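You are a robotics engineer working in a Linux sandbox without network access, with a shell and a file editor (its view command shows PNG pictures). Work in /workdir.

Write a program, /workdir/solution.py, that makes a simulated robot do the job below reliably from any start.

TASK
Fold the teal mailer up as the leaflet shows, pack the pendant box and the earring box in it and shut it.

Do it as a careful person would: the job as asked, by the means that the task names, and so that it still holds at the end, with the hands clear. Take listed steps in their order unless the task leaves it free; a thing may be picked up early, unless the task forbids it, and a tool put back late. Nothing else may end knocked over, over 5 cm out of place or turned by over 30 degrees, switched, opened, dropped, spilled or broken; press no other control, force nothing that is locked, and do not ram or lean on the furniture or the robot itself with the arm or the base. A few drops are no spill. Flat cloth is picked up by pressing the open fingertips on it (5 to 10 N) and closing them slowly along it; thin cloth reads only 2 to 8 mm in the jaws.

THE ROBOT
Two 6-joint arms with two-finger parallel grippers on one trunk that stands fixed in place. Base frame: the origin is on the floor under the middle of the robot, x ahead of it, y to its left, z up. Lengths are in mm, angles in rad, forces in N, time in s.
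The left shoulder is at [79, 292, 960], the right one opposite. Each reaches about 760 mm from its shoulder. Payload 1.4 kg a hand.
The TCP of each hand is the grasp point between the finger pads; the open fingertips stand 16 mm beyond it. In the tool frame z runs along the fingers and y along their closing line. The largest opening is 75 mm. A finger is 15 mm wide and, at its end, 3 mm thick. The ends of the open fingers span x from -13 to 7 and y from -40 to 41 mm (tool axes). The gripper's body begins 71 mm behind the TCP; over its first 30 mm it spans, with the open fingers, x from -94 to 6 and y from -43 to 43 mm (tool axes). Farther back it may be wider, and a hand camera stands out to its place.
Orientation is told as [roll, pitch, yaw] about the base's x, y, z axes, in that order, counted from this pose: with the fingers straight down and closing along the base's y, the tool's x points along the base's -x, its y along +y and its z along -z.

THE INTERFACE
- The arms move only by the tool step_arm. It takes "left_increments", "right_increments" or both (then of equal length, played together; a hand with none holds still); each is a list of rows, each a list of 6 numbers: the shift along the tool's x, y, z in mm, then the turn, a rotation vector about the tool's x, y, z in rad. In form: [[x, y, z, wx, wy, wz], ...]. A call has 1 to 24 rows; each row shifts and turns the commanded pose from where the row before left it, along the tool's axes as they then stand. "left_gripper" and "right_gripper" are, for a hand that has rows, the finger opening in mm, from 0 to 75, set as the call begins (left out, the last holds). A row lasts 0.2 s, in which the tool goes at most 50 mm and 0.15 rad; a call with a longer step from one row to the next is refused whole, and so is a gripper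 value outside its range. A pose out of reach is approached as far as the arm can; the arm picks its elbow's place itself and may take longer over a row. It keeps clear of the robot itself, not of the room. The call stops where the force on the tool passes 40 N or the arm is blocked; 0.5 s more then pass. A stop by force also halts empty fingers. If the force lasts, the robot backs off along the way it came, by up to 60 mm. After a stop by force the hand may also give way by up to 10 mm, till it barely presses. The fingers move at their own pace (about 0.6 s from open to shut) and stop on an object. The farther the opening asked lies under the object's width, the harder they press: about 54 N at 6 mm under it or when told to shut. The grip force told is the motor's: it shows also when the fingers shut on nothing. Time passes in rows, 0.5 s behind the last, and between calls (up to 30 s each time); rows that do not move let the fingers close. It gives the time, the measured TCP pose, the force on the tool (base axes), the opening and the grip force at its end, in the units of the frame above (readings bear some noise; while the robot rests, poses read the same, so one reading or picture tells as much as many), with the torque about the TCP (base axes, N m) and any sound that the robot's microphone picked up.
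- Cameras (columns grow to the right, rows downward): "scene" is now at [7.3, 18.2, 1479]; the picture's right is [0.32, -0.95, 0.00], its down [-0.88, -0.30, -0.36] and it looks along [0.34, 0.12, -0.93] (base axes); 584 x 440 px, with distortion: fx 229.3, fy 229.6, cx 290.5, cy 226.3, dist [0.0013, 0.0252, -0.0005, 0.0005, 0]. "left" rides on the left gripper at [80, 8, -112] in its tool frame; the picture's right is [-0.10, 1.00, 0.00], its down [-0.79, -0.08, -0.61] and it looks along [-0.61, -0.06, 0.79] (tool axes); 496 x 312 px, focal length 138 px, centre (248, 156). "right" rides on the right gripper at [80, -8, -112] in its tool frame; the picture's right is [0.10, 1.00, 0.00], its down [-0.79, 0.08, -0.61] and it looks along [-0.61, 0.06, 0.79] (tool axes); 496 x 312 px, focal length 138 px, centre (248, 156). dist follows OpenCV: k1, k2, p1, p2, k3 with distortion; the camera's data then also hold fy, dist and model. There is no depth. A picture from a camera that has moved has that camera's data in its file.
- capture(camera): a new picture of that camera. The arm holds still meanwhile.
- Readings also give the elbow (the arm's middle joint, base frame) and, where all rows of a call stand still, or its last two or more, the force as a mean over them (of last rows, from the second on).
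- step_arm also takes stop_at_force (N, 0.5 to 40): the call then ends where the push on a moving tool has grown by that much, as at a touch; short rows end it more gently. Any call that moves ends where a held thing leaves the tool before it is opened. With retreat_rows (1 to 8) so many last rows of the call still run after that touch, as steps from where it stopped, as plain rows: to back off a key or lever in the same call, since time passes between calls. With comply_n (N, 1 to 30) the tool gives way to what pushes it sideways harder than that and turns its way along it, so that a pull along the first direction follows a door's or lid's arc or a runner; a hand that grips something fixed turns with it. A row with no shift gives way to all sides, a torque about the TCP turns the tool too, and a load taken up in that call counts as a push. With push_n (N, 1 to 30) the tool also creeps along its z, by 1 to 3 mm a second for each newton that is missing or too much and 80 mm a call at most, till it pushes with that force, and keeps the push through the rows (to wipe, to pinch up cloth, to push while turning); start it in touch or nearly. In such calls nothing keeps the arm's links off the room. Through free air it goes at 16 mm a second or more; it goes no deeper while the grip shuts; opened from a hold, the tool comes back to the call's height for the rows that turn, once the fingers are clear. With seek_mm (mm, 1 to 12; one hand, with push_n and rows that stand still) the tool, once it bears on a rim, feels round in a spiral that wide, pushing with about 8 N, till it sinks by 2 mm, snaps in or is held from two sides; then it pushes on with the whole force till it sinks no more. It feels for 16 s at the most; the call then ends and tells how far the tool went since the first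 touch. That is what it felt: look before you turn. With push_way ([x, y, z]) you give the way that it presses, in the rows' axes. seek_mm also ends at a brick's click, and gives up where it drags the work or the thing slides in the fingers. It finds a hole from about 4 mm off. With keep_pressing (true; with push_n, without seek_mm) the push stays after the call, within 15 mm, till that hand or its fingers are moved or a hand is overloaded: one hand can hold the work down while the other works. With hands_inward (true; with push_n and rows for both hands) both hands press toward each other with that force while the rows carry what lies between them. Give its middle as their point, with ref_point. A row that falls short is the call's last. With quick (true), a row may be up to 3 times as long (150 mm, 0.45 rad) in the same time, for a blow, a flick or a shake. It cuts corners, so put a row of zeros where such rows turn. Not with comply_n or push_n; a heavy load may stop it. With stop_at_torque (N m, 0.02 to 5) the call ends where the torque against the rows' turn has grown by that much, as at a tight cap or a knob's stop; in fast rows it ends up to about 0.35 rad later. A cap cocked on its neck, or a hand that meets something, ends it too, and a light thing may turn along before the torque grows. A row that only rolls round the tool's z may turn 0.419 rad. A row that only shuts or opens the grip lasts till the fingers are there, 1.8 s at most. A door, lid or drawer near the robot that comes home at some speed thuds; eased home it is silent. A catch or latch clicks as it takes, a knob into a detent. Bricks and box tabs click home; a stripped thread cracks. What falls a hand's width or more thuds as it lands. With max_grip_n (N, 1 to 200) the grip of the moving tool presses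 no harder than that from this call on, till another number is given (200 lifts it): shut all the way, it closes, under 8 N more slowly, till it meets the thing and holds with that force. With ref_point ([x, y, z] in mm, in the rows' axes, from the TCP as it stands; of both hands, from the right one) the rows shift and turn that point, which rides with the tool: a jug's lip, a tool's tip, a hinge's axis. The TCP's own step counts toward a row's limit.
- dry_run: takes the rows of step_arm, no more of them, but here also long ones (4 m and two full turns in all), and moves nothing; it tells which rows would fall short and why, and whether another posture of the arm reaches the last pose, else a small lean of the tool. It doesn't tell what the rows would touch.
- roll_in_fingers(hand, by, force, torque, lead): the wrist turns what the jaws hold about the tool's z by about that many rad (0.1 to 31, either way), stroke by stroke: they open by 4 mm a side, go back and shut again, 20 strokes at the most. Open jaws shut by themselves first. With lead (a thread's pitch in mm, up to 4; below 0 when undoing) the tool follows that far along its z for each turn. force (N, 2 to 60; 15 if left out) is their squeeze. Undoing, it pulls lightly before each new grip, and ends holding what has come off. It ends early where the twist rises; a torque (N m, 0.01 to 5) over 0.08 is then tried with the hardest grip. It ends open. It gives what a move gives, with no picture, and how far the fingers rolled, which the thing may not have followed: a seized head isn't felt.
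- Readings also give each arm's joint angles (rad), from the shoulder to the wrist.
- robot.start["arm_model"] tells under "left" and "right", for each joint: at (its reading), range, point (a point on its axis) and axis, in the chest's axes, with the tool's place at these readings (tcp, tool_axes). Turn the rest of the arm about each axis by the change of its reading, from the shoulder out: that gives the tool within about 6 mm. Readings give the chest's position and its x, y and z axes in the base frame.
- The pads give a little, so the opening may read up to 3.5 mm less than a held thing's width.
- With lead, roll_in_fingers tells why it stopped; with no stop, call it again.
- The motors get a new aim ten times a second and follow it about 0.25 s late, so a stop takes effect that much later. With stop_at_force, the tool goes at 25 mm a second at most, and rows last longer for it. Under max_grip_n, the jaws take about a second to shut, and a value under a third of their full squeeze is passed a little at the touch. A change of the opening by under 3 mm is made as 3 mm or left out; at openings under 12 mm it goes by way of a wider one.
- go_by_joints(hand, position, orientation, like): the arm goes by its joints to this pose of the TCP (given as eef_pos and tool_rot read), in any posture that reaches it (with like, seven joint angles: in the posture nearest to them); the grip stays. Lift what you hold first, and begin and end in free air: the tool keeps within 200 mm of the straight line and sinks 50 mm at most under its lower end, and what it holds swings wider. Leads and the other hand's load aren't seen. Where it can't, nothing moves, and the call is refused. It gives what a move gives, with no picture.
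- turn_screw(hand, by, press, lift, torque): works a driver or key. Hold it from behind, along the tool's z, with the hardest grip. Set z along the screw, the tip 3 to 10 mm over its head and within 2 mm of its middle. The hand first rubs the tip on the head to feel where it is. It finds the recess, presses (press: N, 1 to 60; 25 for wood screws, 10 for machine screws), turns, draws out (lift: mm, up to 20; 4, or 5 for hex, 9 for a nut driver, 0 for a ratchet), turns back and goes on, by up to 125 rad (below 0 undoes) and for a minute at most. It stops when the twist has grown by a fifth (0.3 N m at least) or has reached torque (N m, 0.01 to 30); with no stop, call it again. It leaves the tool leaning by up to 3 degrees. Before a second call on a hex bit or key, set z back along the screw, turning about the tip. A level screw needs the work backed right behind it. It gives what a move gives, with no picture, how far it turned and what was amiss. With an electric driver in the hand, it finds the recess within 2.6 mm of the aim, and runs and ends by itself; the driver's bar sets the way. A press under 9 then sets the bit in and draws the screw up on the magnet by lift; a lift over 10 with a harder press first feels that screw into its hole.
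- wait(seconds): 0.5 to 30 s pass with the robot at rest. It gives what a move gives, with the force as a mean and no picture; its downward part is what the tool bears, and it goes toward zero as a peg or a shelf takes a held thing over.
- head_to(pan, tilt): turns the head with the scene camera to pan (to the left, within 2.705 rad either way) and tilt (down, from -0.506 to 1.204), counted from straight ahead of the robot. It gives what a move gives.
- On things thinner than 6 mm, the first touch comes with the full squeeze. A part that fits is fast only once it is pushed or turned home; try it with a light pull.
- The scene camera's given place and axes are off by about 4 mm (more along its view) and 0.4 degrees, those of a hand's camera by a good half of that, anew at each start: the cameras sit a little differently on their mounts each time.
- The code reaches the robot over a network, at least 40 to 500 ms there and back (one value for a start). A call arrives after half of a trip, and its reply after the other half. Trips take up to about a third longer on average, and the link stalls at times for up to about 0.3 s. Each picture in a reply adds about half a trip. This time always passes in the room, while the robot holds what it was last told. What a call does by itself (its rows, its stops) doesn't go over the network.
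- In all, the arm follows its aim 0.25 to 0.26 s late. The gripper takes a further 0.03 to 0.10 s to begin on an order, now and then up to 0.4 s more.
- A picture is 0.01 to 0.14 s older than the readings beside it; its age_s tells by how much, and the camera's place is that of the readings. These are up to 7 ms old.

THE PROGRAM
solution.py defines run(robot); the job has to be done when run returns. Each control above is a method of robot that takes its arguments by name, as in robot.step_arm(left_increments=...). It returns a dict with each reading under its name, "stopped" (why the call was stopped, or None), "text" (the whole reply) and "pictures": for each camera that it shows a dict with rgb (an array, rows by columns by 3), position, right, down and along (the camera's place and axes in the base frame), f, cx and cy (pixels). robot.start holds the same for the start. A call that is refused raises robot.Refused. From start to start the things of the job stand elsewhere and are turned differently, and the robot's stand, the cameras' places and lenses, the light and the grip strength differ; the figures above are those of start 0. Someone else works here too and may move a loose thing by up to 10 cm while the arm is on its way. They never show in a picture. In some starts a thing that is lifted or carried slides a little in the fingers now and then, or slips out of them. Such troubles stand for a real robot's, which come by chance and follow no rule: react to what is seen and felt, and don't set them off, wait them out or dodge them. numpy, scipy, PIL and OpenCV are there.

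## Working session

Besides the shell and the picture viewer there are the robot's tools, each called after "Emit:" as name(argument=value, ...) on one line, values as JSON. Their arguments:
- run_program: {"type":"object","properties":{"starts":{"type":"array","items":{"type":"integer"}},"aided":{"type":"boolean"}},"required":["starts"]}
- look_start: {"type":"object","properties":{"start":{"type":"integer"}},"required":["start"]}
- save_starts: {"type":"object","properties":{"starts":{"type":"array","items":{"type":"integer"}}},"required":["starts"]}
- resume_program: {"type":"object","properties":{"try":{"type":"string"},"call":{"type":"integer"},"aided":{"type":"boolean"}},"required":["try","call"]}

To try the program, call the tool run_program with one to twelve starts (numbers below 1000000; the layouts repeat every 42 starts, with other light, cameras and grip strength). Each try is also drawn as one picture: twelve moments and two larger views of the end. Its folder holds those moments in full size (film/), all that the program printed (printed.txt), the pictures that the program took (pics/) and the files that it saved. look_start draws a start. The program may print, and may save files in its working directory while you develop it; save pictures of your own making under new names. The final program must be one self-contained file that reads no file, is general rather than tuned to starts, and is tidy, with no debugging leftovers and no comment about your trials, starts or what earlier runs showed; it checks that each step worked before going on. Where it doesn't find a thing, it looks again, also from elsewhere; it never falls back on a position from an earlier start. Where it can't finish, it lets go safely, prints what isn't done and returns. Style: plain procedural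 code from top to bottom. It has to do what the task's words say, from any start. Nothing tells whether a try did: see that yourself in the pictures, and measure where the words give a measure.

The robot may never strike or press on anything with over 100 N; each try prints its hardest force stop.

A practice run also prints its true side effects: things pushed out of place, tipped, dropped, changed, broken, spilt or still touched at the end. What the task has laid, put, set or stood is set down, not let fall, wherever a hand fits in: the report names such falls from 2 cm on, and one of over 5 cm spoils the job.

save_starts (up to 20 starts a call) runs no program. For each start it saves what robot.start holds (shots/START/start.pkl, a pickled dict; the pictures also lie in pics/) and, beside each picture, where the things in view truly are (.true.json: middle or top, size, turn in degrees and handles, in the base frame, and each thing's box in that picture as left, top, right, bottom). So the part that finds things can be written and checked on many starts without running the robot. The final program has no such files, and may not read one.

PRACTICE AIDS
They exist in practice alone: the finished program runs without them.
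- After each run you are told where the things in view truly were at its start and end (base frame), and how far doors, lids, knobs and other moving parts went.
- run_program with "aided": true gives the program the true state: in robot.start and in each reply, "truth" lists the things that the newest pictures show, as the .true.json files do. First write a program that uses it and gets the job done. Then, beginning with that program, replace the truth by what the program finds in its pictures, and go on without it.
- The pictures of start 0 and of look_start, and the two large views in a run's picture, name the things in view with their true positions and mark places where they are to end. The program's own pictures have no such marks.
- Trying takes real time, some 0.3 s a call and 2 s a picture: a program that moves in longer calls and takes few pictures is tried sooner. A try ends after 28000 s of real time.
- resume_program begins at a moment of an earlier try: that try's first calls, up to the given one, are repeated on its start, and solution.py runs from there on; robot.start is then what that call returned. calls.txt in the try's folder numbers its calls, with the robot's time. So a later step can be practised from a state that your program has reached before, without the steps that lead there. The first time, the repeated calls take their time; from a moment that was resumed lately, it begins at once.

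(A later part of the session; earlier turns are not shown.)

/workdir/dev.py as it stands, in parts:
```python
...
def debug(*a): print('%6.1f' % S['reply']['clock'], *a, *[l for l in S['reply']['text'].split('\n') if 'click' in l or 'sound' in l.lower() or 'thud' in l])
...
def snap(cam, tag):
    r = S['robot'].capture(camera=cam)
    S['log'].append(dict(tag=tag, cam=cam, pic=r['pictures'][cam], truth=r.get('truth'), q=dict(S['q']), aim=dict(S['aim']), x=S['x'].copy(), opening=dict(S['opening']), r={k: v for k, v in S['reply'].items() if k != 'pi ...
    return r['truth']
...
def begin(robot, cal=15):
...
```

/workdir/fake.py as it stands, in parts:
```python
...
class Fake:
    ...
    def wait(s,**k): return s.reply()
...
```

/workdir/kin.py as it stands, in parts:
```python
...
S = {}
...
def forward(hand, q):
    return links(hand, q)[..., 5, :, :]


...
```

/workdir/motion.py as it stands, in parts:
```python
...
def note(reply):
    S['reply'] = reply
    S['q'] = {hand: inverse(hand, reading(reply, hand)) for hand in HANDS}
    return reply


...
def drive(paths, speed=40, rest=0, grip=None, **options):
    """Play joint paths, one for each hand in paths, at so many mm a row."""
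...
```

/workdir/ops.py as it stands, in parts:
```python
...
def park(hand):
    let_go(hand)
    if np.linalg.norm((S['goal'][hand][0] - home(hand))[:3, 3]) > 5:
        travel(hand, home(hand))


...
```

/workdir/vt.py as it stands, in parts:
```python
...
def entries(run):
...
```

```bash
cd /workdir; cat ops.py
```

```text
from vision import *


# ---------------------------------------------------------------- working the card

FINGERTIP = np.array([(x, y, 0) for x in (-6, 6) for y in (-2.6, 2.6)])
ELASTIC = 14.5  # degrees that a crease bends before it takes a set
SET = 0.625  # the share of a further bend that stays


def lead(R, direction):
    """How far the fingertips stand out from their middle in this direction."""
    return (FINGERTIP @ np.swapaxes(R[..., :3, :3], -1, -2) * np.asarray(direction)[..., None, :]).sum(-1).max(-1)


def set_after(bent):
    """Where a crease comes to rest after it was bent so far."""
    return SET * (bent - ELASTIC)


def sweep(name, first, last, count=7):
    return shape({name: np.linspace(first, last, count)})


def home(hand):
    return pose(stance(-35 * SIDE[hand]), [300, 320 * SIDE[hand], 970])


def let_go(hand):
    """Take a holding hand off the card."""
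    hold = S['hold'].pop(hand, None)
    if hold is not None:
        move(hand, S['goal'][hand][0], speed=20)
    if hold == 'press':
        move(hand, shift(0, 0, 14) @ S['goal'][hand][0] @ shift(0, 0, -20), speed=25)


def park(hand):
    let_go(hand)
    if np.linalg.norm((S['goal'][hand][0] - home(hand))[:3, 3]) > 5:
        travel(hand, home(hand))


def clear_of(hand, q):
    """Send the other hand home if it is idle and stands in the way of these joint angles."""
    let_go(hand)
    if other(hand) not in S['hold'] and arm_gap(hand, q, S['q'][other(hand)]).min() < 30:
        park(other(hand))


def plan_press(hand, spots, shapes, beside=None):
    """The best way to pin a flat part of the mailer with the shut fingers, within spots (low, high),
    clear of these shapes and of the other arm's joints meanwhile."""
    steps = np.vstack([shape(), shape(), shapes])
    beside = None if beside is None else np.vstack([beside[:1], beside[:1], beside])

    def make(figures):
        R = stance(*figures.T[:3])
        places = np.c_[figures[:, 3:], CARD + lead(R, [0, 0, -1])]
        contact = np.stack([pose(R, apply(frame, places)) for frame in panel('base', steps)], 1)
        contact[:, 0] = shift(0, 0, 14) @ contact[:, 0] @ shift(0, 0, -15)
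        return contact

    def judge(figures):
        paths = make(figures)
        cost = 0.04 * figures[:, 2] + 0.04 * np.abs(figures[:, 3:] - np.mean(spots, 0)).sum(1) + np.maximum(20 - inland(paths[:, 1:, :3, 3]).min(1), 0)
        return rate(hand, paths, 0, steps, cost, beside, [name for name in NAMES if name == 'base' or name.count(' ') == 2 and 'wall' in name and angle(name) < 8])

    figures, mark = search([-270, -270, 0, *spots[0]], [180, 180, 70, *spots[1]], judge, 1000, 7)
    return mark, make(figures[None])[0]


def press(hand, path, force):
    """Pin the card with the shut fingers."""
    above, touch, contact = path[:3]
    let_go(hand)
    clear_of(hand, joints_for(hand, path))
    travel(hand, above, 0)
    settle(hand, shift(0, 0, 6) @ touch, within=2.5, tries=1)
    move(hand, [touch, contact, contact], [[0, 0, 0], [0, 0, -3], [0, 0, -force]], speed=8)
    S['hold'][hand] = 'press'
    S['x'][19:22] = 0
    debug('press', hand, described(contact), described(where(hand)), S['reply'][hand + '_force'])


def toward(target, count=5, start=None):
    x = np.linspace(S['x'][:3] if start is None else start, target, count, axis=-2)
    return shape({'x': x[..., 0], 'y': x[..., 1], 'yaw': x[..., 2]})


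def way_to(target, count=150):
    """A place to pass on the way to target (x, y, yaw), such that the card keeps off other things, and the room that leaves."""
    start = S['x'][:3]
    vias = start + RANDOM.uniform(0, 1, (count, 1)) * (target - start) + RANDOM.normal(0, [35, 35, 10], (count, 3))
    vias[0] = (start + target) / 2
    runs = np.concatenate([toward(vias), toward(target, start=vias)], 1)
    gone = np.cumsum(np.linalg.norm(np.diff(runs[..., :3], axis=1) * [1, 1, 3], axis=2), 1)
    free = (card_room(runs[:, 1:]) - np.minimum(card_room(shape()) + 0.2 * gone, 25)).min(1)
    best = np.argmax(np.minimum(free, 0) - 0.05 * gone[:, -1])
    return vias[best], free[best]


def slide(target, weight=8):
    """Slide the flat blank to another place (x, y, yaw) under both hands."""
    via, free = way_to(target)
    debug('slide', via, free)
    run = np.vstack([toward(via, 3), toward(target, 3, via)[1:]])
    left = plan_press('left', ((-75, 130), (-30, 200)), run)[1]
    right = plan_press('right', ((20, -100), (80, -65)), run, joints_for('left', left[2:]))[1]
    press('left', left, weight)
    press('right', right, weight)
    for place in (via, target, target, target):
        paths = {}
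        for hand in HANDS:
            track = apply(mailer(toward(place)) @ inv(mailer()), where(hand)[:3, 3])
            track[:, 2] = S['goal'][hand][0][2, 3]
            pull = 0.4 * weight * unit(np.gradient(track, axis=0)) - [0, 0, weight]
            paths[hand] = aim_along(hand, pose(S['goal'][hand][0], track), pull)
        drive(paths, speed=12)
        S['x'][:3] = place
        look('left', 'right', 'scene')
        if np.linalg.norm((S['x'][:3] - target) * [1, 1, 3]) < 15:
            break
    for hand in HANDS:
        S['goal'][hand] = pose(S['goal'][hand][0], [*where(hand)[:2, 3], S['goal'][hand][0][2, 3]]), S['goal'][hand][1]
        let_go(hand)


# For each flap that is lifted by a lever: how far out its edge lies, where along the edge it may be gripped,
# and how far to the side the fingertip comes down. The back wall is gripped in the notch behind an ear.
EDGES = {'front wall': (62.5, 26, 74, 0), 'back wall': (60.5, 104, 105, 7), 'left wall top': (67.7, 27, 36, 0), 'right wall top': (67.7, 27, 36, 0)}


def raised(name):
    """The angle of a flap; a wall top and its inner wall count as one."""
    return angle(name) + (angle(name.replace('wall top', 'inner wall')) if 'top' in name else 0)


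def plan_lever(hand, name):
    flat = shape({name: 0, 'tilt': 0})
    F, first = panel(name, flat), raised(name)
    length, near, far, aside = EDGES[name]
    span, most = min(length + 11.5, 74), 48 if first < 6 else 82

    def make(figures):
        side, along, way, pitch, late, to = figures.T
        along, way = np.sign(side) * along, np.sign(way)
        bent = np.radians(np.linspace(first, to, 7, axis=1))
        x, z = length * np.cos(bent) + CARD * np.sin(bent) + span - length, length * np.sin(bent) - CARD * np.cos(bent) - CARD
        roll = np.degrees(np.arctan2(z, x) - np.clip(z[:, :1] - 4, 0, 9) / span)
        pitch = pitch[:, None] + (late - pitch)[:, None] * np.linspace(0, 1, 7) ** 2
        pin = F @ shift(length - span, along[:, None], CARD + 6 * np.abs(np.sin(np.radians(pitch))))
        arc = pin @ turn(1, -roll) @ shift(np.hypot(x, z) / 2) @ turn(0, pitch) @ stance(90 * way)[:, None]
        outer = shift(0, -way * span / 2, 0)
        touch = arc[:, 0] @ outer @ turn(0, -4 * way) @ inv(outer)
        landing = shift(*((7 - 0.3 * aside) * F[:3, :1] + aside * np.sign(side) * F[:3, 1:2])) @ touch
        return np.concatenate([np.stack([shift(0, 0, 25) @ landing, landing, touch], 1), arc], 1), outer[:, :3, 3], np.degrees(bent)

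    def judge(figures):
        paths, outer, bent = make(figures)
        side, along, way, pitch, late, to = figures.T
        cost = 0.3 * np.abs(pitch) + 0.1 * np.abs(late) + 0.3 * (most - to) + 0.05 * np.abs(along - np.clip(40, near, far))
        cost += np.maximum(14 - inland((paths[:, 1] @ shift(*outer.T))[:, :3, 3]), 0)
        shapes = shape({name: bent[np.argmax(to), [0, 0, 0, *range(7)]] - first + angle(name), 'tilt': 0})
        return rate(hand, paths, span + 1, shapes, cost)

    figures, mark = search((-1, near, -1, -6, -30, min(first + 30, 60)), (1, far, 1, 6, 30, most), judge, 300, 5)
    paths, outer, bent = make(figures[None])
    return mark, hand, paths[0], outer[0], bent[0]


def lever(hands, name, weight=25):
    """Lift a flat wall with one hand: one fingertip pins the card down inside the crease,
    the other grips the wall's edge, and the hand rolls over the first."""
    mark, hand, path, outer, bent = max((plan_lever(hand, name) for hand in hands), key=lambda plan: plan[0])
    if mark < -40:
        raise Trouble('no hand can reach the ' + name)
    above, landing, touch, arc = *path[:3], path[3:]
    inward, flat, span = -panel(name, shape({name: 0, 'tilt': 0}))[:3, 0], bent[0] < 6, 2 * abs(outer[1])
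    down = np.array([0, 0, -weight])
    debug('lever', hand, name, bent[-1], 'mark %.1f' % mark, described(arc[0]), described(arc[-1]))
    clear_of(hand, joints_for(hand, path))
    travel(hand, above, span + 1)
    settle(hand, shift(0, 0, 7) @ landing, within=2, tries=1)
    loads = [bearing(touch, outer, np.multiply(force, flat)) for force in ([0, 0, 0], [0, 0, -5], inward * 2 - [0, 0, 4])]
    move(hand, [landing, landing, shift(*(2 * inward)) @ touch], loads, speed=5)
    off = (where(hand) - touch)[:3, 3]
    debug('touch', off, described(where(hand)), S['reply'][hand + '_force'])
    arc = shift(*(off * [1, 1, 0] - 2 * inward)) @ arc
    move(hand, arc[0], bearing(arc[0], -outer * (0.3 if flat else 1), down), speed=6)
    move(hand, arc[0], bearing(arc[0], -outer * (0.9 if flat else 1), down), grip=span - 15, max_grip_n=14 if flat else 9, speed=1, rest=2)
    debug('gripped', S['reply'][hand + '_width'], S['reply'][hand + '_grasp_force'], described(where(hand)), S['reply'][hand + '_force'])
    loads = np.array([bearing(T, -outer, down) for T in arc])
    move(hand, arc[1], loads[1], speed=1.5)
    debug('begun', S['reply'][hand + '_width'], S['reply'][hand + '_grasp_force'], described(where(hand)))
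    move(hand, arc[2:], loads[2:], speed=7, rest=8, max_grip_n=12 if flat else 9)
    debug('rolled', S['reply'][hand + '_width'], described(where(hand)), described(arc[-1]), S['reply'][hand + '_force'])
    peek(hand, name)
    rest = max(set_after(bent[-1] - 8), bent[0])
    back = np.arange(5, np.abs(bent - rest - 5).argmin() - 1, -1)
    move(hand, arc[back], loads[back], speed=7)
    move(hand, arc[back[-1]], loads[back[-1]] / 2, grip=span + 1, max_grip_n=200)
    here = shift(0, 0, 14) @ arc[back[-1]]
    move(hand, [here, shift(0, 0, 10) @ here @ shift(0, 0, -30)], speed=8)
    S['x'][SLOT[name]] += rest - bent[0]


def lift(hands, name, least):
    for _ in range(7):
        if raised(name) > least:
            return
        lever(hands, name)
        look('left', 'right', 'scene')
    raise Trouble('the %s does not come up' % name)


def pause(seconds):
    drive({hand: S['aim'][hand] for hand in HANDS}, rest=int(5 * seconds))


def spun(R, vectors):
    """Stances turned about the room's axes by rotation vectors in degrees."""
    turns = Rotation.from_rotvec(np.radians(vectors).reshape(-1, 3)).as_matrix().reshape(vectors.shape[:-1] + (3, 3))
    return pose(turns @ R[..., :3, :3], np.zeros(3))


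def touching_paths(name, shapes, spots, R):
    """Paths that lead the shut fingers, in stances R (N, K), against spots (N, K) of a panel's outer face.
    Also gives how much nearer than their tips the fingers come to the panel farther back."""
    frames = panel(name, shapes)
    local = inv(frames) @ pose(R, (frames @ shift(spots[..., 0], spots[..., 1]))[..., :3, 3])
    balls = hand_balls(0)[:42]
    c = apply(local, balls[:, :3])
    outside = -depth_in(name, c)
    depth = c[..., 2] + CARD + np.sqrt(np.maximum(balls[:, 3] ** 2 - np.maximum(outside, 0) ** 2, 0))
    depth = np.where(outside < balls[:, 3], depth, 0)
    return frames @ shift(0, 0, -depth.max(-1)) @ local, (depth - 0.1 * balls[:, 2]).max(-1) - depth[..., :6].max(-1)


def plan_push(hand, job, beside=None, seed=None):
    """The best way for the shut fingers to push a panel through the job's shapes."""
    name, shapes = job['panel'], shape(job['bends'])
    spots = np.sort(apply(inv(FLAT[INDEX[name]]), np.c_[job['spots'], [0, 0]])[:, :2], 0)
    frames = panel(name, shapes)
    t = np.linspace(0, 1, len(shapes))[:, None]
    spin = np.degrees(Rotation.from_matrix(frames[1:, :3, :3] @ np.swapaxes(frames[:-1, :3, :3], 1, 2)).as_rotvec())
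    spin = np.cumsum(np.vstack([np.zeros(3), spin]), 0)
    steps = [0, *range(len(shapes))]
    low = frames[0, 2, 2] > 0.75
    off = 22 * frames[0, :3, 0] * [1, 1, 0] - [0, 0, 2] if low else -12 * frames[0, :3, 2]

    def make(figures):
        f = figures[:, None]
        R = spun(stance(f[..., 0], f[..., 1], f[..., 2]), f[..., 3:4] * spin + f[..., 4:7] * t + f[..., 7:10] * 4 * t * (1 - t))
        path, flank = touching_paths(name, shapes, f[..., 10:12] - t * [job.get('drag', 0), 0], R)
        return np.concatenate([shift(*off) @ path[:, :1], path], 1), flank

    def judge(figures):
        paths, flank = make(figures)
        cost = 0.6 * np.maximum(flank.max(1) - job.get('flank', 6), 0) + 0.01 * np.abs(figures[:, 4:10]).sum(1)
        cost += 0.5 * np.maximum(10 - depth_in(name, figures[:, 10:12]), 0)
        cost += 2 * np.maximum(TABLE + 3 + lead(paths[:, 0], [0, 0, -1]) - paths[:, 0, 2, 3], 0)
        return rate(hand, paths, 0, shapes[steps], cost, beside, [n for n in NAMES if n == name or BLANK[n][0] == name])

    figures, mark = search([-270, -270, 0, 0, *[-40] * 3, *[-20] * 3, *spots[0]], [180, 180, 88, 1, *[40] * 3, *[20] * 3, *spots[1]], judge, 2500, 12, seed)
    return mark, make(figures[None])[0][0], figures


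def plan_fold(hand, job):
    """A push by this hand and a pin by the other that keep clear of each other."""
    def pinning(path):
        return max((plan_press(other(hand), region, shape(job['bends']), joints_for(hand, path[1:])) for region in job['pins']), key=lambda plan: plan[0])

    mark, path, seed = plan_push(hand, job)
    held, pin = pinning(path)
    if held < min(mark, 5):
        mark, path, seed = plan_push(hand, job, joints_for(other(hand), pin[2]), seed)
        held, pin = pinning(path)
    debug('plan', hand, job['panel'], 'push %.1f pin %.1f' % (mark, held), described(path[1]), described(path[-1]), described(pin[2]))
    return min(mark, held), hand, pin, seed


def push(hand, job, path):
    """Bend creases with the shut fingers on a panel, and let them come back to rest."""
    normals = panel(job['panel'], shape(job['bends']))[:, :3, 2]
    crease, bent = next(iter(job['bends'].items()))
    rest = max(set_after(bent[-1]), bent[0])
    travel(hand, path[0], 0)
    settle(hand, path[0], within=2.5, tries=1)
    for steps in np.array_split(np.arange(len(bent)), 3):
        move(hand, path[1:][steps], job['force'] * normals[steps], speed=10)
        debug('pushed', [int(b[steps[-1]]) for b in job['bends'].values()], described(where(hand)), described(path[1:][steps[-1]]))
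        peek(hand, crease)
    pause(job.get('hold', 2))
    steps = np.arange(len(bent) - 2, max(np.searchsorted(bent, rest - 4) - 2, -1), -1)
    move(hand, path[1:][steps], job['force'] * normals[steps] * np.maximum(bent[steps, None] - rest, 0) / (bent[-1] - rest), speed=10)
    move(hand, shift(*(-6 * normals[steps[-1]])) @ path[1:][steps[-1]] @ shift(0, 0, -15), speed=20)
    for crease, bent in job['bends'].items():
        S['x'][SLOT[crease]] = max(set_after(bent[-1]), bent[0])


def fold(hands, make_job):
    """One hand pins the mailer, the other bends creases. The job tells the panel to push, the spots on the blank
    where to push it and where to pin the mailer, the run of angles and the force that they take."""
    mark, hand, pin, seed = max((plan_fold(hand, make_job()) for hand in hands), key=lambda plan: plan[0])
    if mark < -40:
        raise Trouble('the hands cannot fold the ' + make_job()['panel'])
    let_go(hand)
    press(other(hand), pin, 23)
    look('left', 'right', 'scene')
    mark, path, _ = plan_push(hand, make_job(), S['q'][other(hand)], seed)
    debug('push', hand, 'mark %.1f' % mark, described(path[1]), described(path[len(path) // 2]), described(path[-1]))
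    push(hand, make_job(), path)
    look('left', 'right', 'scene')


def run_to(crease, most, count=8):
    return {crease: np.linspace(angle(crease), most, count), 'tilt': np.zeros(count)}


def ear_job(name, most=143):
    x, y = -SIDE[name.split()[0]], 1 if 'back' in name else -1
    return dict(panel=name, bends=run_to(name, most), spots=[(122 * x, 67 * y), (128 * x, 74 * y)], force=1.0, flank=1,
                pins=[((-50 - 20 * x, -35), (50 - 20 * x, 25))])


def strip_job(side, most=125):
    x = -SIDE[side]
    outer, top, inner = (side + name for name in (' outer wall', ' wall top', ' inner wall'))
    more = max(most - angle(top) - angle(inner), 0) / 2 * np.r_[0, [0.16] * 5, 0.37, 0.58, 0.79, 1]
    bends = {outer: np.interp(range(10), [0, 5], [angle(outer), 92]), top: angle(top) + more, inner: angle(inner) + more}
    return dict(panel=inner, bends=bends, spots=[(208 * x, -30), (214 * x, 15)], force=1.3, drag=8, pins=[((-35 - 35 * x, -35), (35 - 35 * x, 25))])


def plan_clamp(hand, side):
    """The open fingers lay the rolled strip over with the inner one, come down astride the wall and shut on it."""
    x = -SIDE[side]
    outer, top, inner = (side + name for name in (' outer wall', ' wall top', ' inner wall'))
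    start = apply(inv(mailer()) @ panel(inner), [42, 0, -CARD])
    inner_tip = np.array([(abs(start[0]) + 22, max(start[2], 70)), (54, 76), (54, 50), (54, 24), (66, 24), (78, 24), (85, 24)])
    openings = np.array([46, 46, 46, 46, 34, 20, 10])
    fold_by = np.array([0, 85, 115, 145, 160, 175, 180]) / 2
    shapes = shape({outer: [angle(outer)] + [90] * 6, top: [angle(top), *fold_by[1:]], inner: [angle(inner), *fold_by[1:]]})

    def make(figures):
        way, ahead, y, swing, roll = figures.T[:, :, None]
        R = turn(1, x * roll * np.r_[1, 1, 0.5, [0] * 4]) @ turn(2, swing * np.r_[1, 1, 0.5, [0] * 4]) @ turn(0, ahead) @ stance(90 * np.sign(way))
        tips = np.stack(np.broadcast_arrays(x * inner_tip[:, 0], y, inner_tip[:, 1]), -1)
        return mailer() @ pose(R, tips + R[..., :3, 1] * np.sign(R[..., :1, 1]) * x * openings[:, None] / 2)

    def judge(figures):
        cost = 0.1 * np.abs(figures[:, 1:] - [10, 0, 0, 0]).sum(1)
        return rate(hand, make(figures)[:, :4], 46, shapes[:4], cost, None, [outer, top, inner, side + ' front ear', side + ' back ear'])

    figures, mark = search([-1, -30, -22, -20, -15], [1, 45, 22, 20, 25], judge, 300, 5)
    return mark, hand, make(figures[None])[0], openings, shapes


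def clamp(hands, side):
    mark, hand, path, openings, shapes = max((plan_clamp(hand, side) for hand in hands), key=lambda plan: plan[0])
    debug('clamp', hand, 'mark %.1f' % mark, described(path[0]), described(path[1]), described(path[3]))
    x = -SIDE[side]
    held, pin = plan_press(other(hand), ((-35 - 35 * x, -35), (35 - 35 * x, 25)), shapes, joints_for(hand, path))
    debug('pin', held)
    press(other(hand), pin, 23)
    travel(hand, path[0], openings[0])
    for T, opening in zip(path[1:], openings[1:]):
        move(hand, T, speed=8, grip=opening)
        debug('clamping', S['reply'][hand + '_width'], described(where(hand)), described(T), S['reply'][hand + '_force'])
        peek(hand, side + ' inner wall')
    for force in (12, 30):
        move(hand, path[-1], grip=0, max_grip_n=force, rest=2)
        debug('squeezed', S['reply'][hand + '_width'], S['reply'][hand + '_grasp_force'], described(where(hand)), S['reply'][hand + '_force'])
        peek(hand, side + ' inner wall')
    move(hand, path[-1], grip=26, max_grip_n=200)
    peek(hand, side + ' inner wall')
    move(hand, path[-1] @ shift(0, 0, -70), speed=10)
    look('left', 'right', 'scene')
```

```bash
cd /workdir; cat dev.py x1.py fake.py off.py vt.py mk.sh out.sh embed.py tmp/v7.py
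```

```text
from ops import *
import sys, pickle, os, time
np.set_printoptions(precision=1, suppress=True, linewidth=200)
CAL = {15: {'left': ([-0.72, 0.49, -0.15, -6.33, -1.51, 1.38], [-14.91, 2.55, -0.59]), 'right': ([-0.46, 1.88, -1.9, 8.06, -1.18, 5.46], [15.06, -8.56, -3.76])}}
def debug(*a): print('%6.1f' % S['reply']['clock'], *a, *[l for l in S['reply']['text'].split('\n') if 'click' in l or 'sound' in l.lower() or 'thud' in l])
def described(T):
    T = inv(mailer()) @ T; u = -T[:3, 2]; lean = np.degrees(np.arccos(np.clip(u[2], -1, 1))); to = np.degrees(np.arctan2(u[1], u[0]))
    R = turn(2, to) @ turn(1, -lean) @ turn(2, -to) @ T
    return '(%.1f %.1f %.1f|y%.0f l%.0f>%.0f)' % (*T[:3, 3], np.degrees(np.arctan2(-R[1, 0], -R[0, 0])), lean, to)
def short(n): return ''.join(w[0] for w in n.split())
def take_truth(truth, tag='', use=True):
    T = {t['name']: t for t in truth}
    m = T.get('teal mailer'); a = {n: T['teal mailer ' + n]['now'] for n in NAMES if 'teal mailer ' + n in T}
    debug('TRUTH', tag, m and (m['centre'], m['yaw'], m['tilt']), ' '.join('%s %.1f' % (short(n), v) for n, v in a.items() if abs(v) > .4), '?' + ','.join(short(n) for n in NAMES[1:] if n not in a))
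    if not use or os.environ.get('FAKE') and tag: return
    for n, v in a.items(): S['x'][2 + INDEX[n]] = v
    if m:
        S['x'][:3] = *m['centre'][:2], m['yaw']; S['x'][20] = m['tilt'] if m['centre'][2] > 744 else 0
        F = panels(shape()); num = den = 0
        for n in a:
            if a[n] == a[n] and abs(F[INDEX[n], 2, 2] - 1) < .01:
                p = (apply(F[INDEX[n]], [*(OUTLINE[INDEX[n]].min(0) + OUTLINE[INDEX[n]].max(0)) / 2, 0]) - F[0, :3, 3])[:2]; t = np.array(T['teal mailer ' + n]['centre'][:2]) - F[0, :2, 3]
                num += p[0] * t[1] - p[1] * t[0]; den += p @ p
        if den > 3e4: S['x'][2] += np.clip(np.degrees(num / den), -.5, .5)
    for n, key in (('order board', 'board'), ('mailer leaflet', 'leaflet'), ('pendant box', 'pendant'), ('earring box', 'earring')):
        if n in T: S['things'][key] = shift(*T[n]['centre']) @ turn(2, T[n]['yaw']), np.array(T[n]['size']) / 2
    if 'mailer leaflet' in T:
        t = T['mailer leaflet']
        S['things']['leaflet'] = shift(*t['centre']) @ turn(2, t['yaw']) @ turn(0, 54) @ shift(0, 0, -58), np.array([210, 164, 60.])
    if 'order board' not in T and 'pendant box' in T and 'earring box' in T and 'board' not in S['things']:
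        a, b = np.array(T['pendant box']['centre']), np.array(T['earring box']['centre'])
        S['things']['board'] = shift(*(a + b)[:2] / 2, 746) @ turn(2, np.degrees(np.arctan2(*(a - b)[1::-1]))), np.array([100, 60, 6.])
def snap(cam, tag):
    r = S['robot'].capture(camera=cam)
    S['log'].append(dict(tag=tag, cam=cam, pic=r['pictures'][cam], truth=r.get('truth'), q=dict(S['q']), aim=dict(S['aim']), x=S['x'].copy(), opening=dict(S['opening']), r={k: v for k, v in S['reply'].items() if k != 'pictures'}))
    return r['truth']
def peek(hand, name):
    t = snap(hand, 'peek')
    if not any(x['name'] == 'teal mailer ' + name for x in t): t = t + snap('scene', 'peek')
    take_truth(t, 'peek', False)
def look(*cams):
    if os.environ.get("FAKE"): return
    take_truth(sum([snap(c, 'look') for c in cams or ('scene',)], []), 'look')
def begin(robot, cal=15):
    if not os.environ.get('FAKE'): sys.stdout = open('out.txt', 'w', buffering=1)
    S.update(robot=Counted(robot), calls=0, x=np.zeros(SIZE), things={}, hold={}, lost=set(), grasp={}, rest={n: 0 for n in NAMES}, edge=np.array([.707, .707, 270 * .707]), bear={h: np.zeros(3) for h in HANDS}, log=[])
    for h in HANDS:
        dq, t = CAL[cal][h]
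        S['x'][ARM[h]:ARM[h] + 9] = *(np.degrees(dq) / 100 * ([-1, 1, 1, 1, -1, -1] if h == 'left' else 1)), *(np.array(t) + [0, 0, 3.7])
    note(robot.start if 'left_eef_pos' in robot.start else robot.wait(seconds=.5))
    S['aim'] = dict(S['q']); S['goal'] = {h: (where(h), np.zeros(6)) for h in HANDS}
    S['opening'] = {h: float(round(S['reply'][h + '_width'])) for h in HANDS}
    take_truth(robot.start.get('truth') or [])
def checkpoint(name):
    "the state, to be embedded for resume_program"
    note(S['robot'].wait(seconds=.5))
    pickle.dump({k: v for k, v in S.items() if k not in ('robot', 'log', 'reply')}, open('state_%s.pkl' % name, 'wb'))
    debug('CHECKPOINT', name, 'call', S['calls'])
class Counted:
    def __init__(s, r): s.r = r
    def __getattr__(s, k):
        v = getattr(s.r, k)
        if k in ('start', 'Refused'): return v
        def call(**a):
            S['calls'] += 1
            r = v(**a)
            if not os.environ.get('FAKE'):
                with open('texts.txt', 'a') as f: print('##', S['calls'], k, {n: len(x) if 'increm' in n else x for n, x in a.items()}, '\n' + r['text'], file=f)
            return r
        return call
def resume(robot):
    import base64
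    if not os.environ.get('FAKE'): sys.stdout = open('out.txt', 'w', buffering=1)
    S.update(pickle.loads(base64.b64decode(STATE)), robot=Counted(robot), log=[]); S.setdefault('lost', set())
    if len(S['x']) == 52: o = S['x']; S['x'] = np.r_[o[:37], np.zeros(6), o[37:], np.zeros(12)]
    if os.environ.get('FAKE'):
        robot.G = globals(); robot.T = {h: forward(h, S['aim'][h]) for h in HANDS}; robot.w = dict(S['opening']); note(robot.reply())
    else: note(robot.start)
def run(robot):
    try: job(robot)
    except Exception:
        import traceback; traceback.print_exc(file=sys.stdout)
    if not os.environ.get('FAKE'): pickle.dump(S['log'], open('log.pkl', 'wb'))
from dev import *
def both(tag):
    snap('right', tag); snap('scene', tag); take_truth(snap('left', tag), tag, False); debug(tag, described(where('right')), S['reply']['right_force'])
def stepwise(job, hand, seed=None):
    mark, path, _ = plan_push(hand, job, S['q']['left'], seed)
    debug(mark, described(path[0]), described(path[1]), described(path[2]))
    way = route(hand, joints_for(hand, path[0]), 0)
    S['goal'][hand] = path[0], np.zeros(6)
    for part in np.array_split(way[:-12], 1) + np.array_split(way[-12:], 2):
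        drive({hand: part}, speed=20, grip=0); both('way')
    normals = panel(job['panel'], shape(job['bends']))[:, :3, 2]
    for k in range(4):
        move(hand, path[1 + k], job['force'] * normals[k], speed=10); both('push%d' % k)
    move(hand, shift(0, 0, 30) @ path[4] @ shift(0, 0, -30), speed=10); both('off')
    look('left', 'right', 'scene')
def job(robot):
    resume(robot)
    look('left', 'right', 'scene')
    j = ear_job('right back ear')
    mark, hand, pin, seed = plan_fold('right', j)
    press('left', pin, 23)
    stepwise(j, 'right', seed)
    stepwise(strip_job('right'), 'right')
"ideal dummy robot: runs solution.py offline"
import sys,runpy,os,json,time
import util
from kin import *
class Fake:
    class Refused(Exception): pass
    def __init__(s,n):
        s.start=util.start(n);s.start['truth']=list(util.truth(n).values())
        s.T={h:reading(s.start,h) for h in HANDS};s.n=0;s.t=0;s.w={h:75 for h in HANDS}
    def reply(s):
        r=dict(stopped=None,text='',clock=s.t)
        for h in HANDS:
            T=s.T[h]
            G=s.G['S']
            if np.any(G['goal'][h][1]) if 'goal' in G else False: T=forward(h,s.G['joints_for'](h,G['goal'][h][0]))
            r[h+'_eef_pos']=T[:3,3]*1;r[h+'_tool_rot']=Rotation.from_matrix((T@DOWN)[:3,:3]).as_euler('xyz');r[h+'_force']=[0,0,0];r[h+'_width']=max(2.6,s.w[h]);r[h+'_grasp_force']=0;r[h+'_ft_torque']=[0,0,0]
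        return r
    def step_arm(s,**k):
        s.n+=1;s.t+=.7
        for i in range(max(len(k.get(h+'_increments',[])) for h in HANDS)):
            s.t+=.2
            for h in HANDS:
                if h+'_increments' in k:
                    r=k[h+'_increments'][i];s.T[h]=s.T[h]@twist(r);s.w[h]=k.get(h+'_gripper',s.w[h])
                    assert np.linalg.norm(r[:3])<50 and np.linalg.norm(r[3:])<.15,r
        return s.reply()
    def wait(s,**k): return s.reply()
    def capture(s,camera): return dict(pictures=s.start['pictures'],truth=s.start['truth'])
f=Fake(int(sys.argv[1]));os.chdir('/workdir/tmp');os.environ['FAKE']='1'
f.G={};exec(compile(open('/workdir/solution.py').read(),'solution.py','exec'),f.G);t=time.time();f.G['run'](f);print('calls',f.n,'cpu',round(time.time()-t))
"offline planning: from off import *; load(run, name)"
import os; os.environ['FAKE']='1'
import ops, dev, pickle, glob, builtins
from dev import *
import motion, model
def load(run,name):
    S.update(pickle.load(open(glob.glob('/workdir/runs/%03d*/state_%s.pkl'%(run,name))[0],'rb'))); S['reply']={'clock':0,'text':''}
    if len(S['x']) == 52: o = S['x']; S['x'] = np.r_[o[:37], np.zeros(6), o[37:], np.zeros(12)]
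for m in (ops,motion): m.debug=lambda *a: None; m.described=described
def put(**k):
    for n,v in k.items():
        n={short(m):m for m in NAMES[1:]}.get(n,n); S['x'][SLOT[n]]=v
def why(hand,path,shapes,opening=0,touching=.3):
    q=joints_for(hand,path); c,r,b=body(hand,q,opening); slack=np.maximum(0,16-.3*b)*touching-r
    d=card_distance(panels(np.atleast_2d(shapes)),c)+slack
    k=np.unravel_index(d.argmin(),d.shape)
    lim=np.minimum(q-LOW,HIGH-q); j=np.unravel_index(lim.argmin(),lim.shape)
    return 'table %.0f card %.0f(%s step %d ball %d h%.0f) plate %.0f joint%d %.0f(step %d) '%((c[...,2]-TABLE+slack).min(),d.min(),short(NAMES[k[1]]),k[0],k[2],b[k[2]],(plate_distance(c)-r-12)[...,4:].min(),j[1],lim.min(),j[0])+' '.join('%s %.0f'%(n,(box_distance(c,*t)+slack).min()) for n,t in S['things'].items() if n in('board','leaflet'))
"offline vision tools"
import pickle,glob,time
from vision import *
np.set_printoptions(precision=1,suppress=True,linewidth=200)
def short(n): return ''.join(w[0] for w in n.split())
def entries(run):
    "log entries with the true state of the mailer (e['t']) and which of its figures are known"
    L=pickle.load(open(glob.glob('/workdir/runs/%03d*/log.pkl'%run)[0],'rb'))
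    t=L[0]['x'][:22].copy()
    for e in L:
        T={k['name']:k for f in L if f['r']['clock']==e['r']['clock'] for k in f['truth'] or []}
        known=np.zeros(22,bool)
        for n in NAMES[1:]:
            if 'teal mailer '+n in T: t[SLOT[n]]=T['teal mailer '+n]['now']; known[SLOT[n]]=1
        m=T.get('teal mailer')
        if m:
            t[:3]=*m['centre'][:2],m['yaw']; t[19:22]=0,(m['tilt'] if m['centre'][2]>744 else 0),0; known[:3]=1; known[19:]=m['centre'][2]<=743
            from scipy.optimize import least_squares
            def f(d):
                x=t.copy(); x[:3]+=d; F=panels(x); o=[(F[0,:2,3]-m['centre'][:2]),[d[2]]]
                for n in NAMES[1:]:
                    k=T.get('teal mailer '+n)
                    if k: i=INDEX[n]; o.append((F[i,:2,3]-k['pivot'][:2])@(F[i,:2,:1] if 0 else np.eye(2)) if 0 else [np.cross(unit(k['axis']),F[i,:3,3]-k['pivot'])[2]]); 
                return np.concatenate(o)
            t[:3]+=np.clip(least_squares(f,np.zeros(3)).x,-.6,.6) if t[20]==0 else 0
        e['t']=t.copy(); e['known']=known
    return L
def stage(e,x=None):
    if x is not None: S['x']=x
    S['reply']=e['r']; S['q']=e['q']
    return prepare(e['cam'],e['pic'])
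def draw(view,x,sc=2,text=''):
    im=cv2.resize(view['colour'][...,::-1],None,fx=sc,fy=sc,interpolation=cv2.INTER_CUBIC); im=(255*(np.clip(im,0,255)/255)**.75)
    im[...,2]+=40*(1-cv2.resize(view['open'],im.shape[1::-1])); im=np.ascontiguousarray(np.clip(im,0,255).astype(np.uint8))
    pl,px,out,w,inner=(a[0] for a in rim_in_view(view,camera_of(view,x),panels(x[None]),np.arange(len(RIM_PANEL))))
    for p,k,i in zip(px,w,inner):
        if k>0: cv2.circle(im,tuple(((p+.5)*sc*8-4).astype(int)),10,(0,255,255) if i else (0,0,255),-1,cv2.LINE_AA,3)
    cv2.putText(im,text,(3,16),0,.55,(0,255,0),1); return cv2.resize(im,(int(496*sc),int(312*sc)))
def sheet(ims,c=2,f='/workdir/tmp/a.png'):
    while len(ims)%c: ims.append(ims[0]*0)
    cv2.imwrite(f,np.vstack([np.hstack(ims[k:k+c]) for k in range(0,len(ims),c)]))
CAL={'left': ([-0.72, 0.49, -0.15, -6.33, -1.51, 1.38], [-14.91, 2.55, -0.59]), 'right': ([-0.46, 1.88, -1.9, 8.06, -1.18, 5.46], [15.06, -8.56, -3.76])}
def cal15():
    x=np.zeros(SIZE)
    for h in HANDS:
        dq,t=CAL[h]; x[ARM[h]:ARM[h]+9]=*(np.degrees(dq)/100*([-1,1,1,1,-1,-1] if h=='left' else 1)),*(np.array(t)+[0,0,3.7])
    return x
#!/bin/bash
# usage: mk.sh files...   (concatenated into solution.py, local imports dropped)
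cd /workdir; cat "$@" | grep -v '^from \(kin\|model\|motion\|ops\|dev\|vision\|steps\) import' > solution.py; python3 -m py_compile solution.py
#!/bin/bash
cd /workdir; R=$(ls -d runs/* | tail -1); echo $R; sed 's/ ?.*//' $R/out.txt | python3 -c "
import sys,re
last={}
for l in sys.stdin:
    m=re.match(r'\s*([\d.]+) TRUTH (\w*) (\(.*\)|None)(.*)',l)
    if m:
        t=m[4].split(); d=dict(zip(t[::2],t[1::2])); d['at']=m[3].replace('.0','').replace(' ','')
        for k in last:
            if k not in d and m[2]=='look' and 0: d[k]='0'
        def ch(k):
            try: return abs(float(d[k])-float(last.get(k,0)))>=1.5
            except: return d[k]!=last.get(k)
        c=[k for k in d if ch(k)]
        for k in c: last[k]=d[k]
        if c: print('      ',m[2],' '.join(k+' '+d[k] for k in c))
    else: print(l.rstrip())
" | cut -c1-${1:-220}
"embed.py RUN name -> state.py"
import sys,base64,glob,pickle
r=glob.glob('/workdir/runs/%s*'%sys.argv[1].zfill(3))[0]
b=open('%s/state_%s.pkl'%(r,sys.argv[2]),'rb').read()
open('/workdir/state.py','w').write('STATE = %r\n'%base64.b64encode(b))
print(r.split('/')[-1],'call',pickle.loads(b)['calls'])
import sys; sys.path.insert(0,'/workdir')
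from vt import *
L=entries(46); ims=[]
for e in L:
    if e['cam']!='right' or e['r']['clock']<527: continue
    x=cal15(); x[:22]=e['t']; v=stage(e,x); c=43; best=[]
    for k in range(25):
        z=x.copy(); z[c+15:c+21]+=RANDOM.normal(0,1,6)*[1,4,6,5,1,1]*(k>0)
        sd=np.full(SIZE,1e-3); sd[c+15:c+21]=1,4,6,6,2,2;  sd[:22]=np.where(e['known'],.2,3); sd[19:22]=.2
        y,P,w,ok=fit([v],z,np.diag(sd**2)); best.append((ok.sum(),w.sum(),y))
        if ok.sum()>.75*w.sum(): break
    ok,w,y=max(best,key=lambda b:b[0])
    p=e['pic']; told=pose(np.array([p['right'],p['down'],p['along']]).T,p['position'])
    if e['tag']=='look': seat=v['seat']
    print(e['r']['clock'],round(ok),round(w),'q',e['q']['right'],'aim-q',e['aim']['right']-e['q']['right'],'later',inverse('right',told@inv(seat))-e['q']['right'],'err',y[c+15:c+21])
```

```bash
cd /workdir; sed -i "s/^L=entries(46); ims=\[\]/L=entries(46); ims=[]\ne=[e for e in L if e['cam']=='right'][0]; seat=stage(e,cal15())['seat']/; /if e\['tag'\]=='look': seat/d" tmp/v7.py; timeout 500 python3 tmp/v7.py; ls runs | tail -5; grep -n "^##" runs/046*/texts.txt | sed -n 1,5p
```

```text
533.8 81 100 q [ 20.   80.9  28.7  54.3 -47.9  -2.7] aim-q [-0.   1.2 -2.2  1.4 -2.2 -1.5] later [-0.   0.2 -0.5  0.  -0.7 -0.5] err [ 0.8 -0.1  6.5 -0.3  0.4  0.3]
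535.1 61 79 q [ 19.4  84.3  29.1  51.7 -56.8  -8.9] aim-q [-0.   0.5  0.2  0.2 -1.6 -0.8] later [-0.   0.7 -0.7  0.8 -0.2 -0.4] err [ 0.7 -2.1  4.6 -0.7  0.3 -0.5]
536.2 48 60 q [ 19.   85.1  31.4  50.2 -60.  -11.1] aim-q [ 0.1  0.4 -0.2 -1.  -1.3 -0.6] later [-0.   0.3 -0.7  0.5 -0.2 -0.4] err [ 0.5 -5.9 10.4 -4.7  0.5 -0.5]
537.5 69 79 q [ 19.2  79.3  43.4  45.4 -60.8 -11.3] aim-q [ 0.  -0.6  0.6 -1.6 -1.   0.1] later [ 0.   0.  -0.4  0.  -0.1 -0.2] err [ 0.5 -2.7  1.2 -2.1  0.2 -0.3]
538.8 54 59 q [ 19.6  68.7  62.2  32.2 -60.8 -13.7] aim-q [ 0.2 -0.2  0.3 -0.7 -0.6 -0.3] later [-0.  -0.   0.  -0.4 -0.1 -0.3] err [ 0.3 -1.2  0.5 -0.8  0.2  0.3]
540.2 41 51 q [ 20.7  60.8  76.8  18.4 -59.  -10.2] aim-q [ 0.2 -0.3 -0.1 -0.3  0.1  0.6] later [-0.   0.1 -0.2  0.3 -0.1 -0.3] err [-0.5 -1.4  2.5 -1.5 -0.5 -0.7]
541.5 73 84 q [ 22.6  54.7  87.6   7.3 -54.3  -2. ] aim-q [ 0.2 -0.5  0.6 -2.3  0.6  2. ] later [-0.   0.   0.  -0.3  0.1  0.3] err [ 0.3 -1.1  1.5 -1.   0.  -0.3]
543.6 63 75 q [ 19.8  47.5  89.1  14.1 -53.8  -4.2] aim-q [-0.  -0.3 -0.4  0.8 -0.4 -0.6] later [-0.  -0.1 -0.   0.4 -0.  -0.1] err [ 0.6 -0.3  0.5 -0.7 -0.5  0. ]
543.6 67 81 q [ 19.8  47.5  89.1  14.1 -53.8  -4.2] aim-q [-0.  -0.3 -0.4  0.8 -0.4 -0.6] later [-0.  -0.  -0.1  0.7 -0.  -0.3] err [ 0.6 -0.5  0.8 -0.9 -0.5  0.1]
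550.2 85 101 q [ 11.3  46.9  95.7  10.  -53.    3. ] aim-q [-0.1 -0.1 -0.4 -0.4  0.4  0.7] later [-0.1  0.1 -0.3  0.3 -0.1 -0.1] err [ 0.4 -1.1  0.6  0.4  0.2 -0.1]
551.8 65 78 q [  6.2  47.  102.2   7.1 -52.7   7.9] aim-q [-0.   0.1  0.2 -1.   0.3  0.8] later [-0.   0.  -0.   0.2 -0.1 -0.2] err [ 0.3 -1.5  0.8  0.3  0.1 -0. ]
553.2 56 70 q [  5.9  47.5 109.    5.1 -52.8   8.9] aim-q [-0.   0.8 -0.6 -0.2 -0.7  0.4] later [-0.   0.1 -0.2  0.2 -0.  -0.1] err [ 0.3 -1.9  1.   1.1  0.1 -0.5]
554.8 66 80 q [  8.6  47.4 110.7   0.5 -53.3  13.6] aim-q [ 0.2 -0.1 -0.2 -0.6 -0.7  0.9] later [ 0.   0.1 -0.1  0.2 -0.1 -0.1] err [ 0.1 -1.4  0.6  1.3 -0.  -0.3]
556.9 81 103 q [ 13.6  41.4 102.7  17.9 -50.   11.6] aim-q [ 0.1 -0.1 -0.4  1.3 -0.2 -0.2] later [-0.1  0.1 -0.3  0.8 -0.1 -0.3] err [ 0.2 -0.7 -0.5  1.5  0.2 -0.1]
558.7 78 85 q [ 17.3  41.2  95.5  28.1 -50.   11.2] aim-q [ 0.   0.3 -0.5  0.7 -0.8 -0.7] later [-0.   0.1 -0.3  0.5 -0.1 -0.4] err [ 0.4 -0.4  0.3 -0.7 -0.4  0.3]
560.4 87 96 q [ 22.1  41.3  90.8  31.5 -49.8  12.6] aim-q [-0.2  0.6 -0.9  1.   0.3  0.4] later [-0.   0.1 -0.2  0.4 -0.  -0.2] err [ 0.5 -0.7  0.5 -0.6 -0.1  0.4]
562.6 85 94 q [ 19.   37.6  85.7  44.7 -49.7   8.8] aim-q [-0.1  0.1 -0.8  0.8  0.5 -0.6] later [ 0.   0.1 -0.3  0.5  0.  -0.3] err [ 0.5 -0.4  0.9 -1.2 -0.6  0.5]
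562.6 85 93 q [ 19.   37.6  85.7  44.7 -49.7   8.8] aim-q [-0.1  0.1 -0.8  0.8  0.5 -0.6] later [ 0.   0.1 -0.4  0.6  0.  -0.3] err [ 0.4 -0.5  1.  -1.3 -0.6  0.5]
042_start15
043_start15
044_start15
045_start15
046_start15
1:## 332 capture {'camera': 'left'} 
3:## 333 capture {'camera': 'right'} 
5:## 334 capture {'camera': 'scene'} 
7:## 335 step_arm {'left_gripper': 0.0, 'left_increments': 11} 
28:## 336 step_arm {'left_increments': 2} 
```

```bash
cd /workdir; cat > tmp/v8.py <<'E'
import sys; sys.path.insert(0,'/workdir')
from vt import *
L=entries(46)
for e in L:
    if e['cam']!='right' or e['r']['clock']<500 or e['r']['clock']>545: continue
    print(e['r']['clock'],e['q']['right'],np.degrees(e['r']['right_joint angles']),e['r']['right_elbow'],e['pic'].get('age_s'),e['r']['right_force'])
E
python3 tmp/v8.py; grep -n -B2 -A22 "clock: 533.8\|533\.8" runs/046*/texts.txt | head -80
```

```text
514.5 [36.9 54.1 63.1 64.6 12.1 21.3] [ 36.9  54.1   0.   63.2  64.5 102.1  21.3] [247.0, -159.8, 1114.9] 0.04 [0.5, -0.2, -0.6]
533.8 [ 20.   80.9  28.7  54.3 -47.9  -2.7] [20.  80.8  0.  28.9 54.1 42.  -2.7] [324.2, -204.1, 1002.1] 0.053 [-4.1, -2.2, 0.3]
535.1 [ 19.4  84.3  29.1  51.7 -56.8  -8.9] [19.4 84.3  0.  29.  51.6 33.2 -8.9] [327.0, -206.1, 986.0] 0.049 [-2.7, -0.3, 0.7]
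536.2 [ 19.   85.1  31.4  50.2 -60.  -11.1] [ 19.   85.    0.   31.5  50.1  30.  -11.1] [327.9, -207.9, 983.0] 0.036 [1.0, 0.3, 0.2]
537.5 [ 19.2  79.3  43.4  45.4 -60.8 -11.3] [ 19.2  79.5   0.   43.1  45.6  29.2 -11.3] [324.2, -208.2, 1008.1] 0.033 [3.8, 0.8, -1.8]
538.8 [ 19.6  68.7  62.2  32.2 -60.8 -13.7] [ 19.5  68.7   0.   62.2  32.1  29.1 -13.7] [310.9, -211.1, 1056.0] 0.039 [3.7, -0.6, -1.6]
540.2 [ 20.7  60.8  76.8  18.4 -59.  -10.2] [ 20.7  60.9   0.   76.7  18.6  30.9 -10.4] [295.1, -212.2, 1088.0] 0.025 [5.4, 0.6, -2.9]
541.5 [ 22.6  54.7  87.6   7.3 -54.3  -2. ] [22.6 54.7  0.  87.6  7.2 35.7 -2. ] [277.0, -210.0, 1112.9] 0.045 [3.9, 0.7, -1.1]
543.6 [ 19.8  47.5  89.1  14.1 -53.8  -4.2] [19.8 47.5  0.  89.1 14.1 36.2 -4.1] [262.1, -227.1, 1138.1] 0.049 [0.0, 0.7, -2.5]
543.6 [ 19.8  47.5  89.1  14.1 -53.8  -4.2] [19.8 47.5  0.  89.1 14.1 36.2 -4.1] [262.1, -227.1, 1138.1] 0.044 [0.0, 0.7, -2.5]
90-chest axes: [[1.0, 0.0, 0.0002], [0.0, 1.0, 0.0001], [-0.0002, -0.0001, 1.0]]
91-## 339 step_arm {'right_gripper': 0.0, 'right_increments': 11} 
92:clock: 533.8
93-left_eef_pos: [392.3, 171.4, 751.0]
94-left_tool_rot: [-0.255, -0.201, 0.22]
95-left_force: [1.9, -0.5, 16.1]
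96-left_ft_torque: [-0.14, -0.07, -0.04]
97-left_width: 0.0
98-left_grasp_force: 43.6
99-left_joint angles: [0.25, 0.567, 0.0, 2.121, 0.159, 1.433, 0.464]
100-left_elbow: [216.8, 260.0, 1183.1]
101-right_eef_pos: [526.9, -0.1, 784.2]
102-right_tool_rot: [0.827, -0.316, 0.382]
103-right_force: [-4.1, -2.2, 0.3]
104-right_ft_torque: [-0.03, 0.01, -0.02]
105-right_width: 0.0
106-right_grasp_force: 39.0
107-right_joint angles: [0.349, 1.41, 0.0, 0.504, 0.944, 0.733, -0.047]
108-right_elbow: [324.2, -204.1, 1002.1]
109-right joints allow a turn about the tool's z of: [2.094, -1.92]
110-chest position: [-0.3, -0.3, 960.1]
111-chest axes: [[1.0, 0.0, 0.0002], [0.0, 1.0, 0.0001], [-0.0002, -0.0001, 1.0]]
112-## 340 capture {'camera': 'right'} 
113-taken
114-## 341 capture {'camera': 'scene'} 
```

```bash
cd /workdir; cat > x1.py <<'E'
from dev import *
def job(robot):
    begin(robot)
    park('left')
    def go(q, speed):
        drive({'right': np.array([q], float)}, speed=speed)
        for k in range(3):
            snap('right', 'lag'); debug(S['q']['right']); note(S['robot'].wait(seconds=1))
    qA = [30, 37, 85, 30, -30, -4]; qB = [30, 66, 29, 60, -30, -3]
    go(qA, 30); go(qB, 20); go(qA, 20); go(qB, 5); go(qA, 45); go([30, 52, 55, 45, -30, -3], 45)
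    debug('real', time.time())
E
python3 - <<'E'
import sys; sys.path.insert(0,'/workdir')
from kin import *
for q in ([30, 37, 85, 30, -30, -4],[30, 66, 29, 60, -30, -3]): print(forward('right',np.array(q,float)).round(2))
E
./mk.sh kin.py model.py motion.py vision.py ops.py dev.py x1.py
```

```text
[[-7.2000e-01 -6.9000e-01  1.0000e-01  4.3784e+02]
 [-4.8000e-01  6.0000e-01  6.4000e-01  1.1090e+01]
 [-5.0000e-01  4.1000e-01 -7.6000e-01  8.7743e+02]
 [ 0.0000e+00  0.0000e+00  0.0000e+00  1.0000e+00]]
[[-7.5000e-01 -6.6000e-01  7.0000e-02  5.0723e+02]
 [-4.9000e-01  6.2000e-01  6.2000e-01  5.1920e+01]
 [-4.5000e-01  4.3000e-01 -7.8000e-01  8.8859e+02]
 [ 0.0000e+00  0.0000e+00  0.0000e+00  1.0000e+00]]
```

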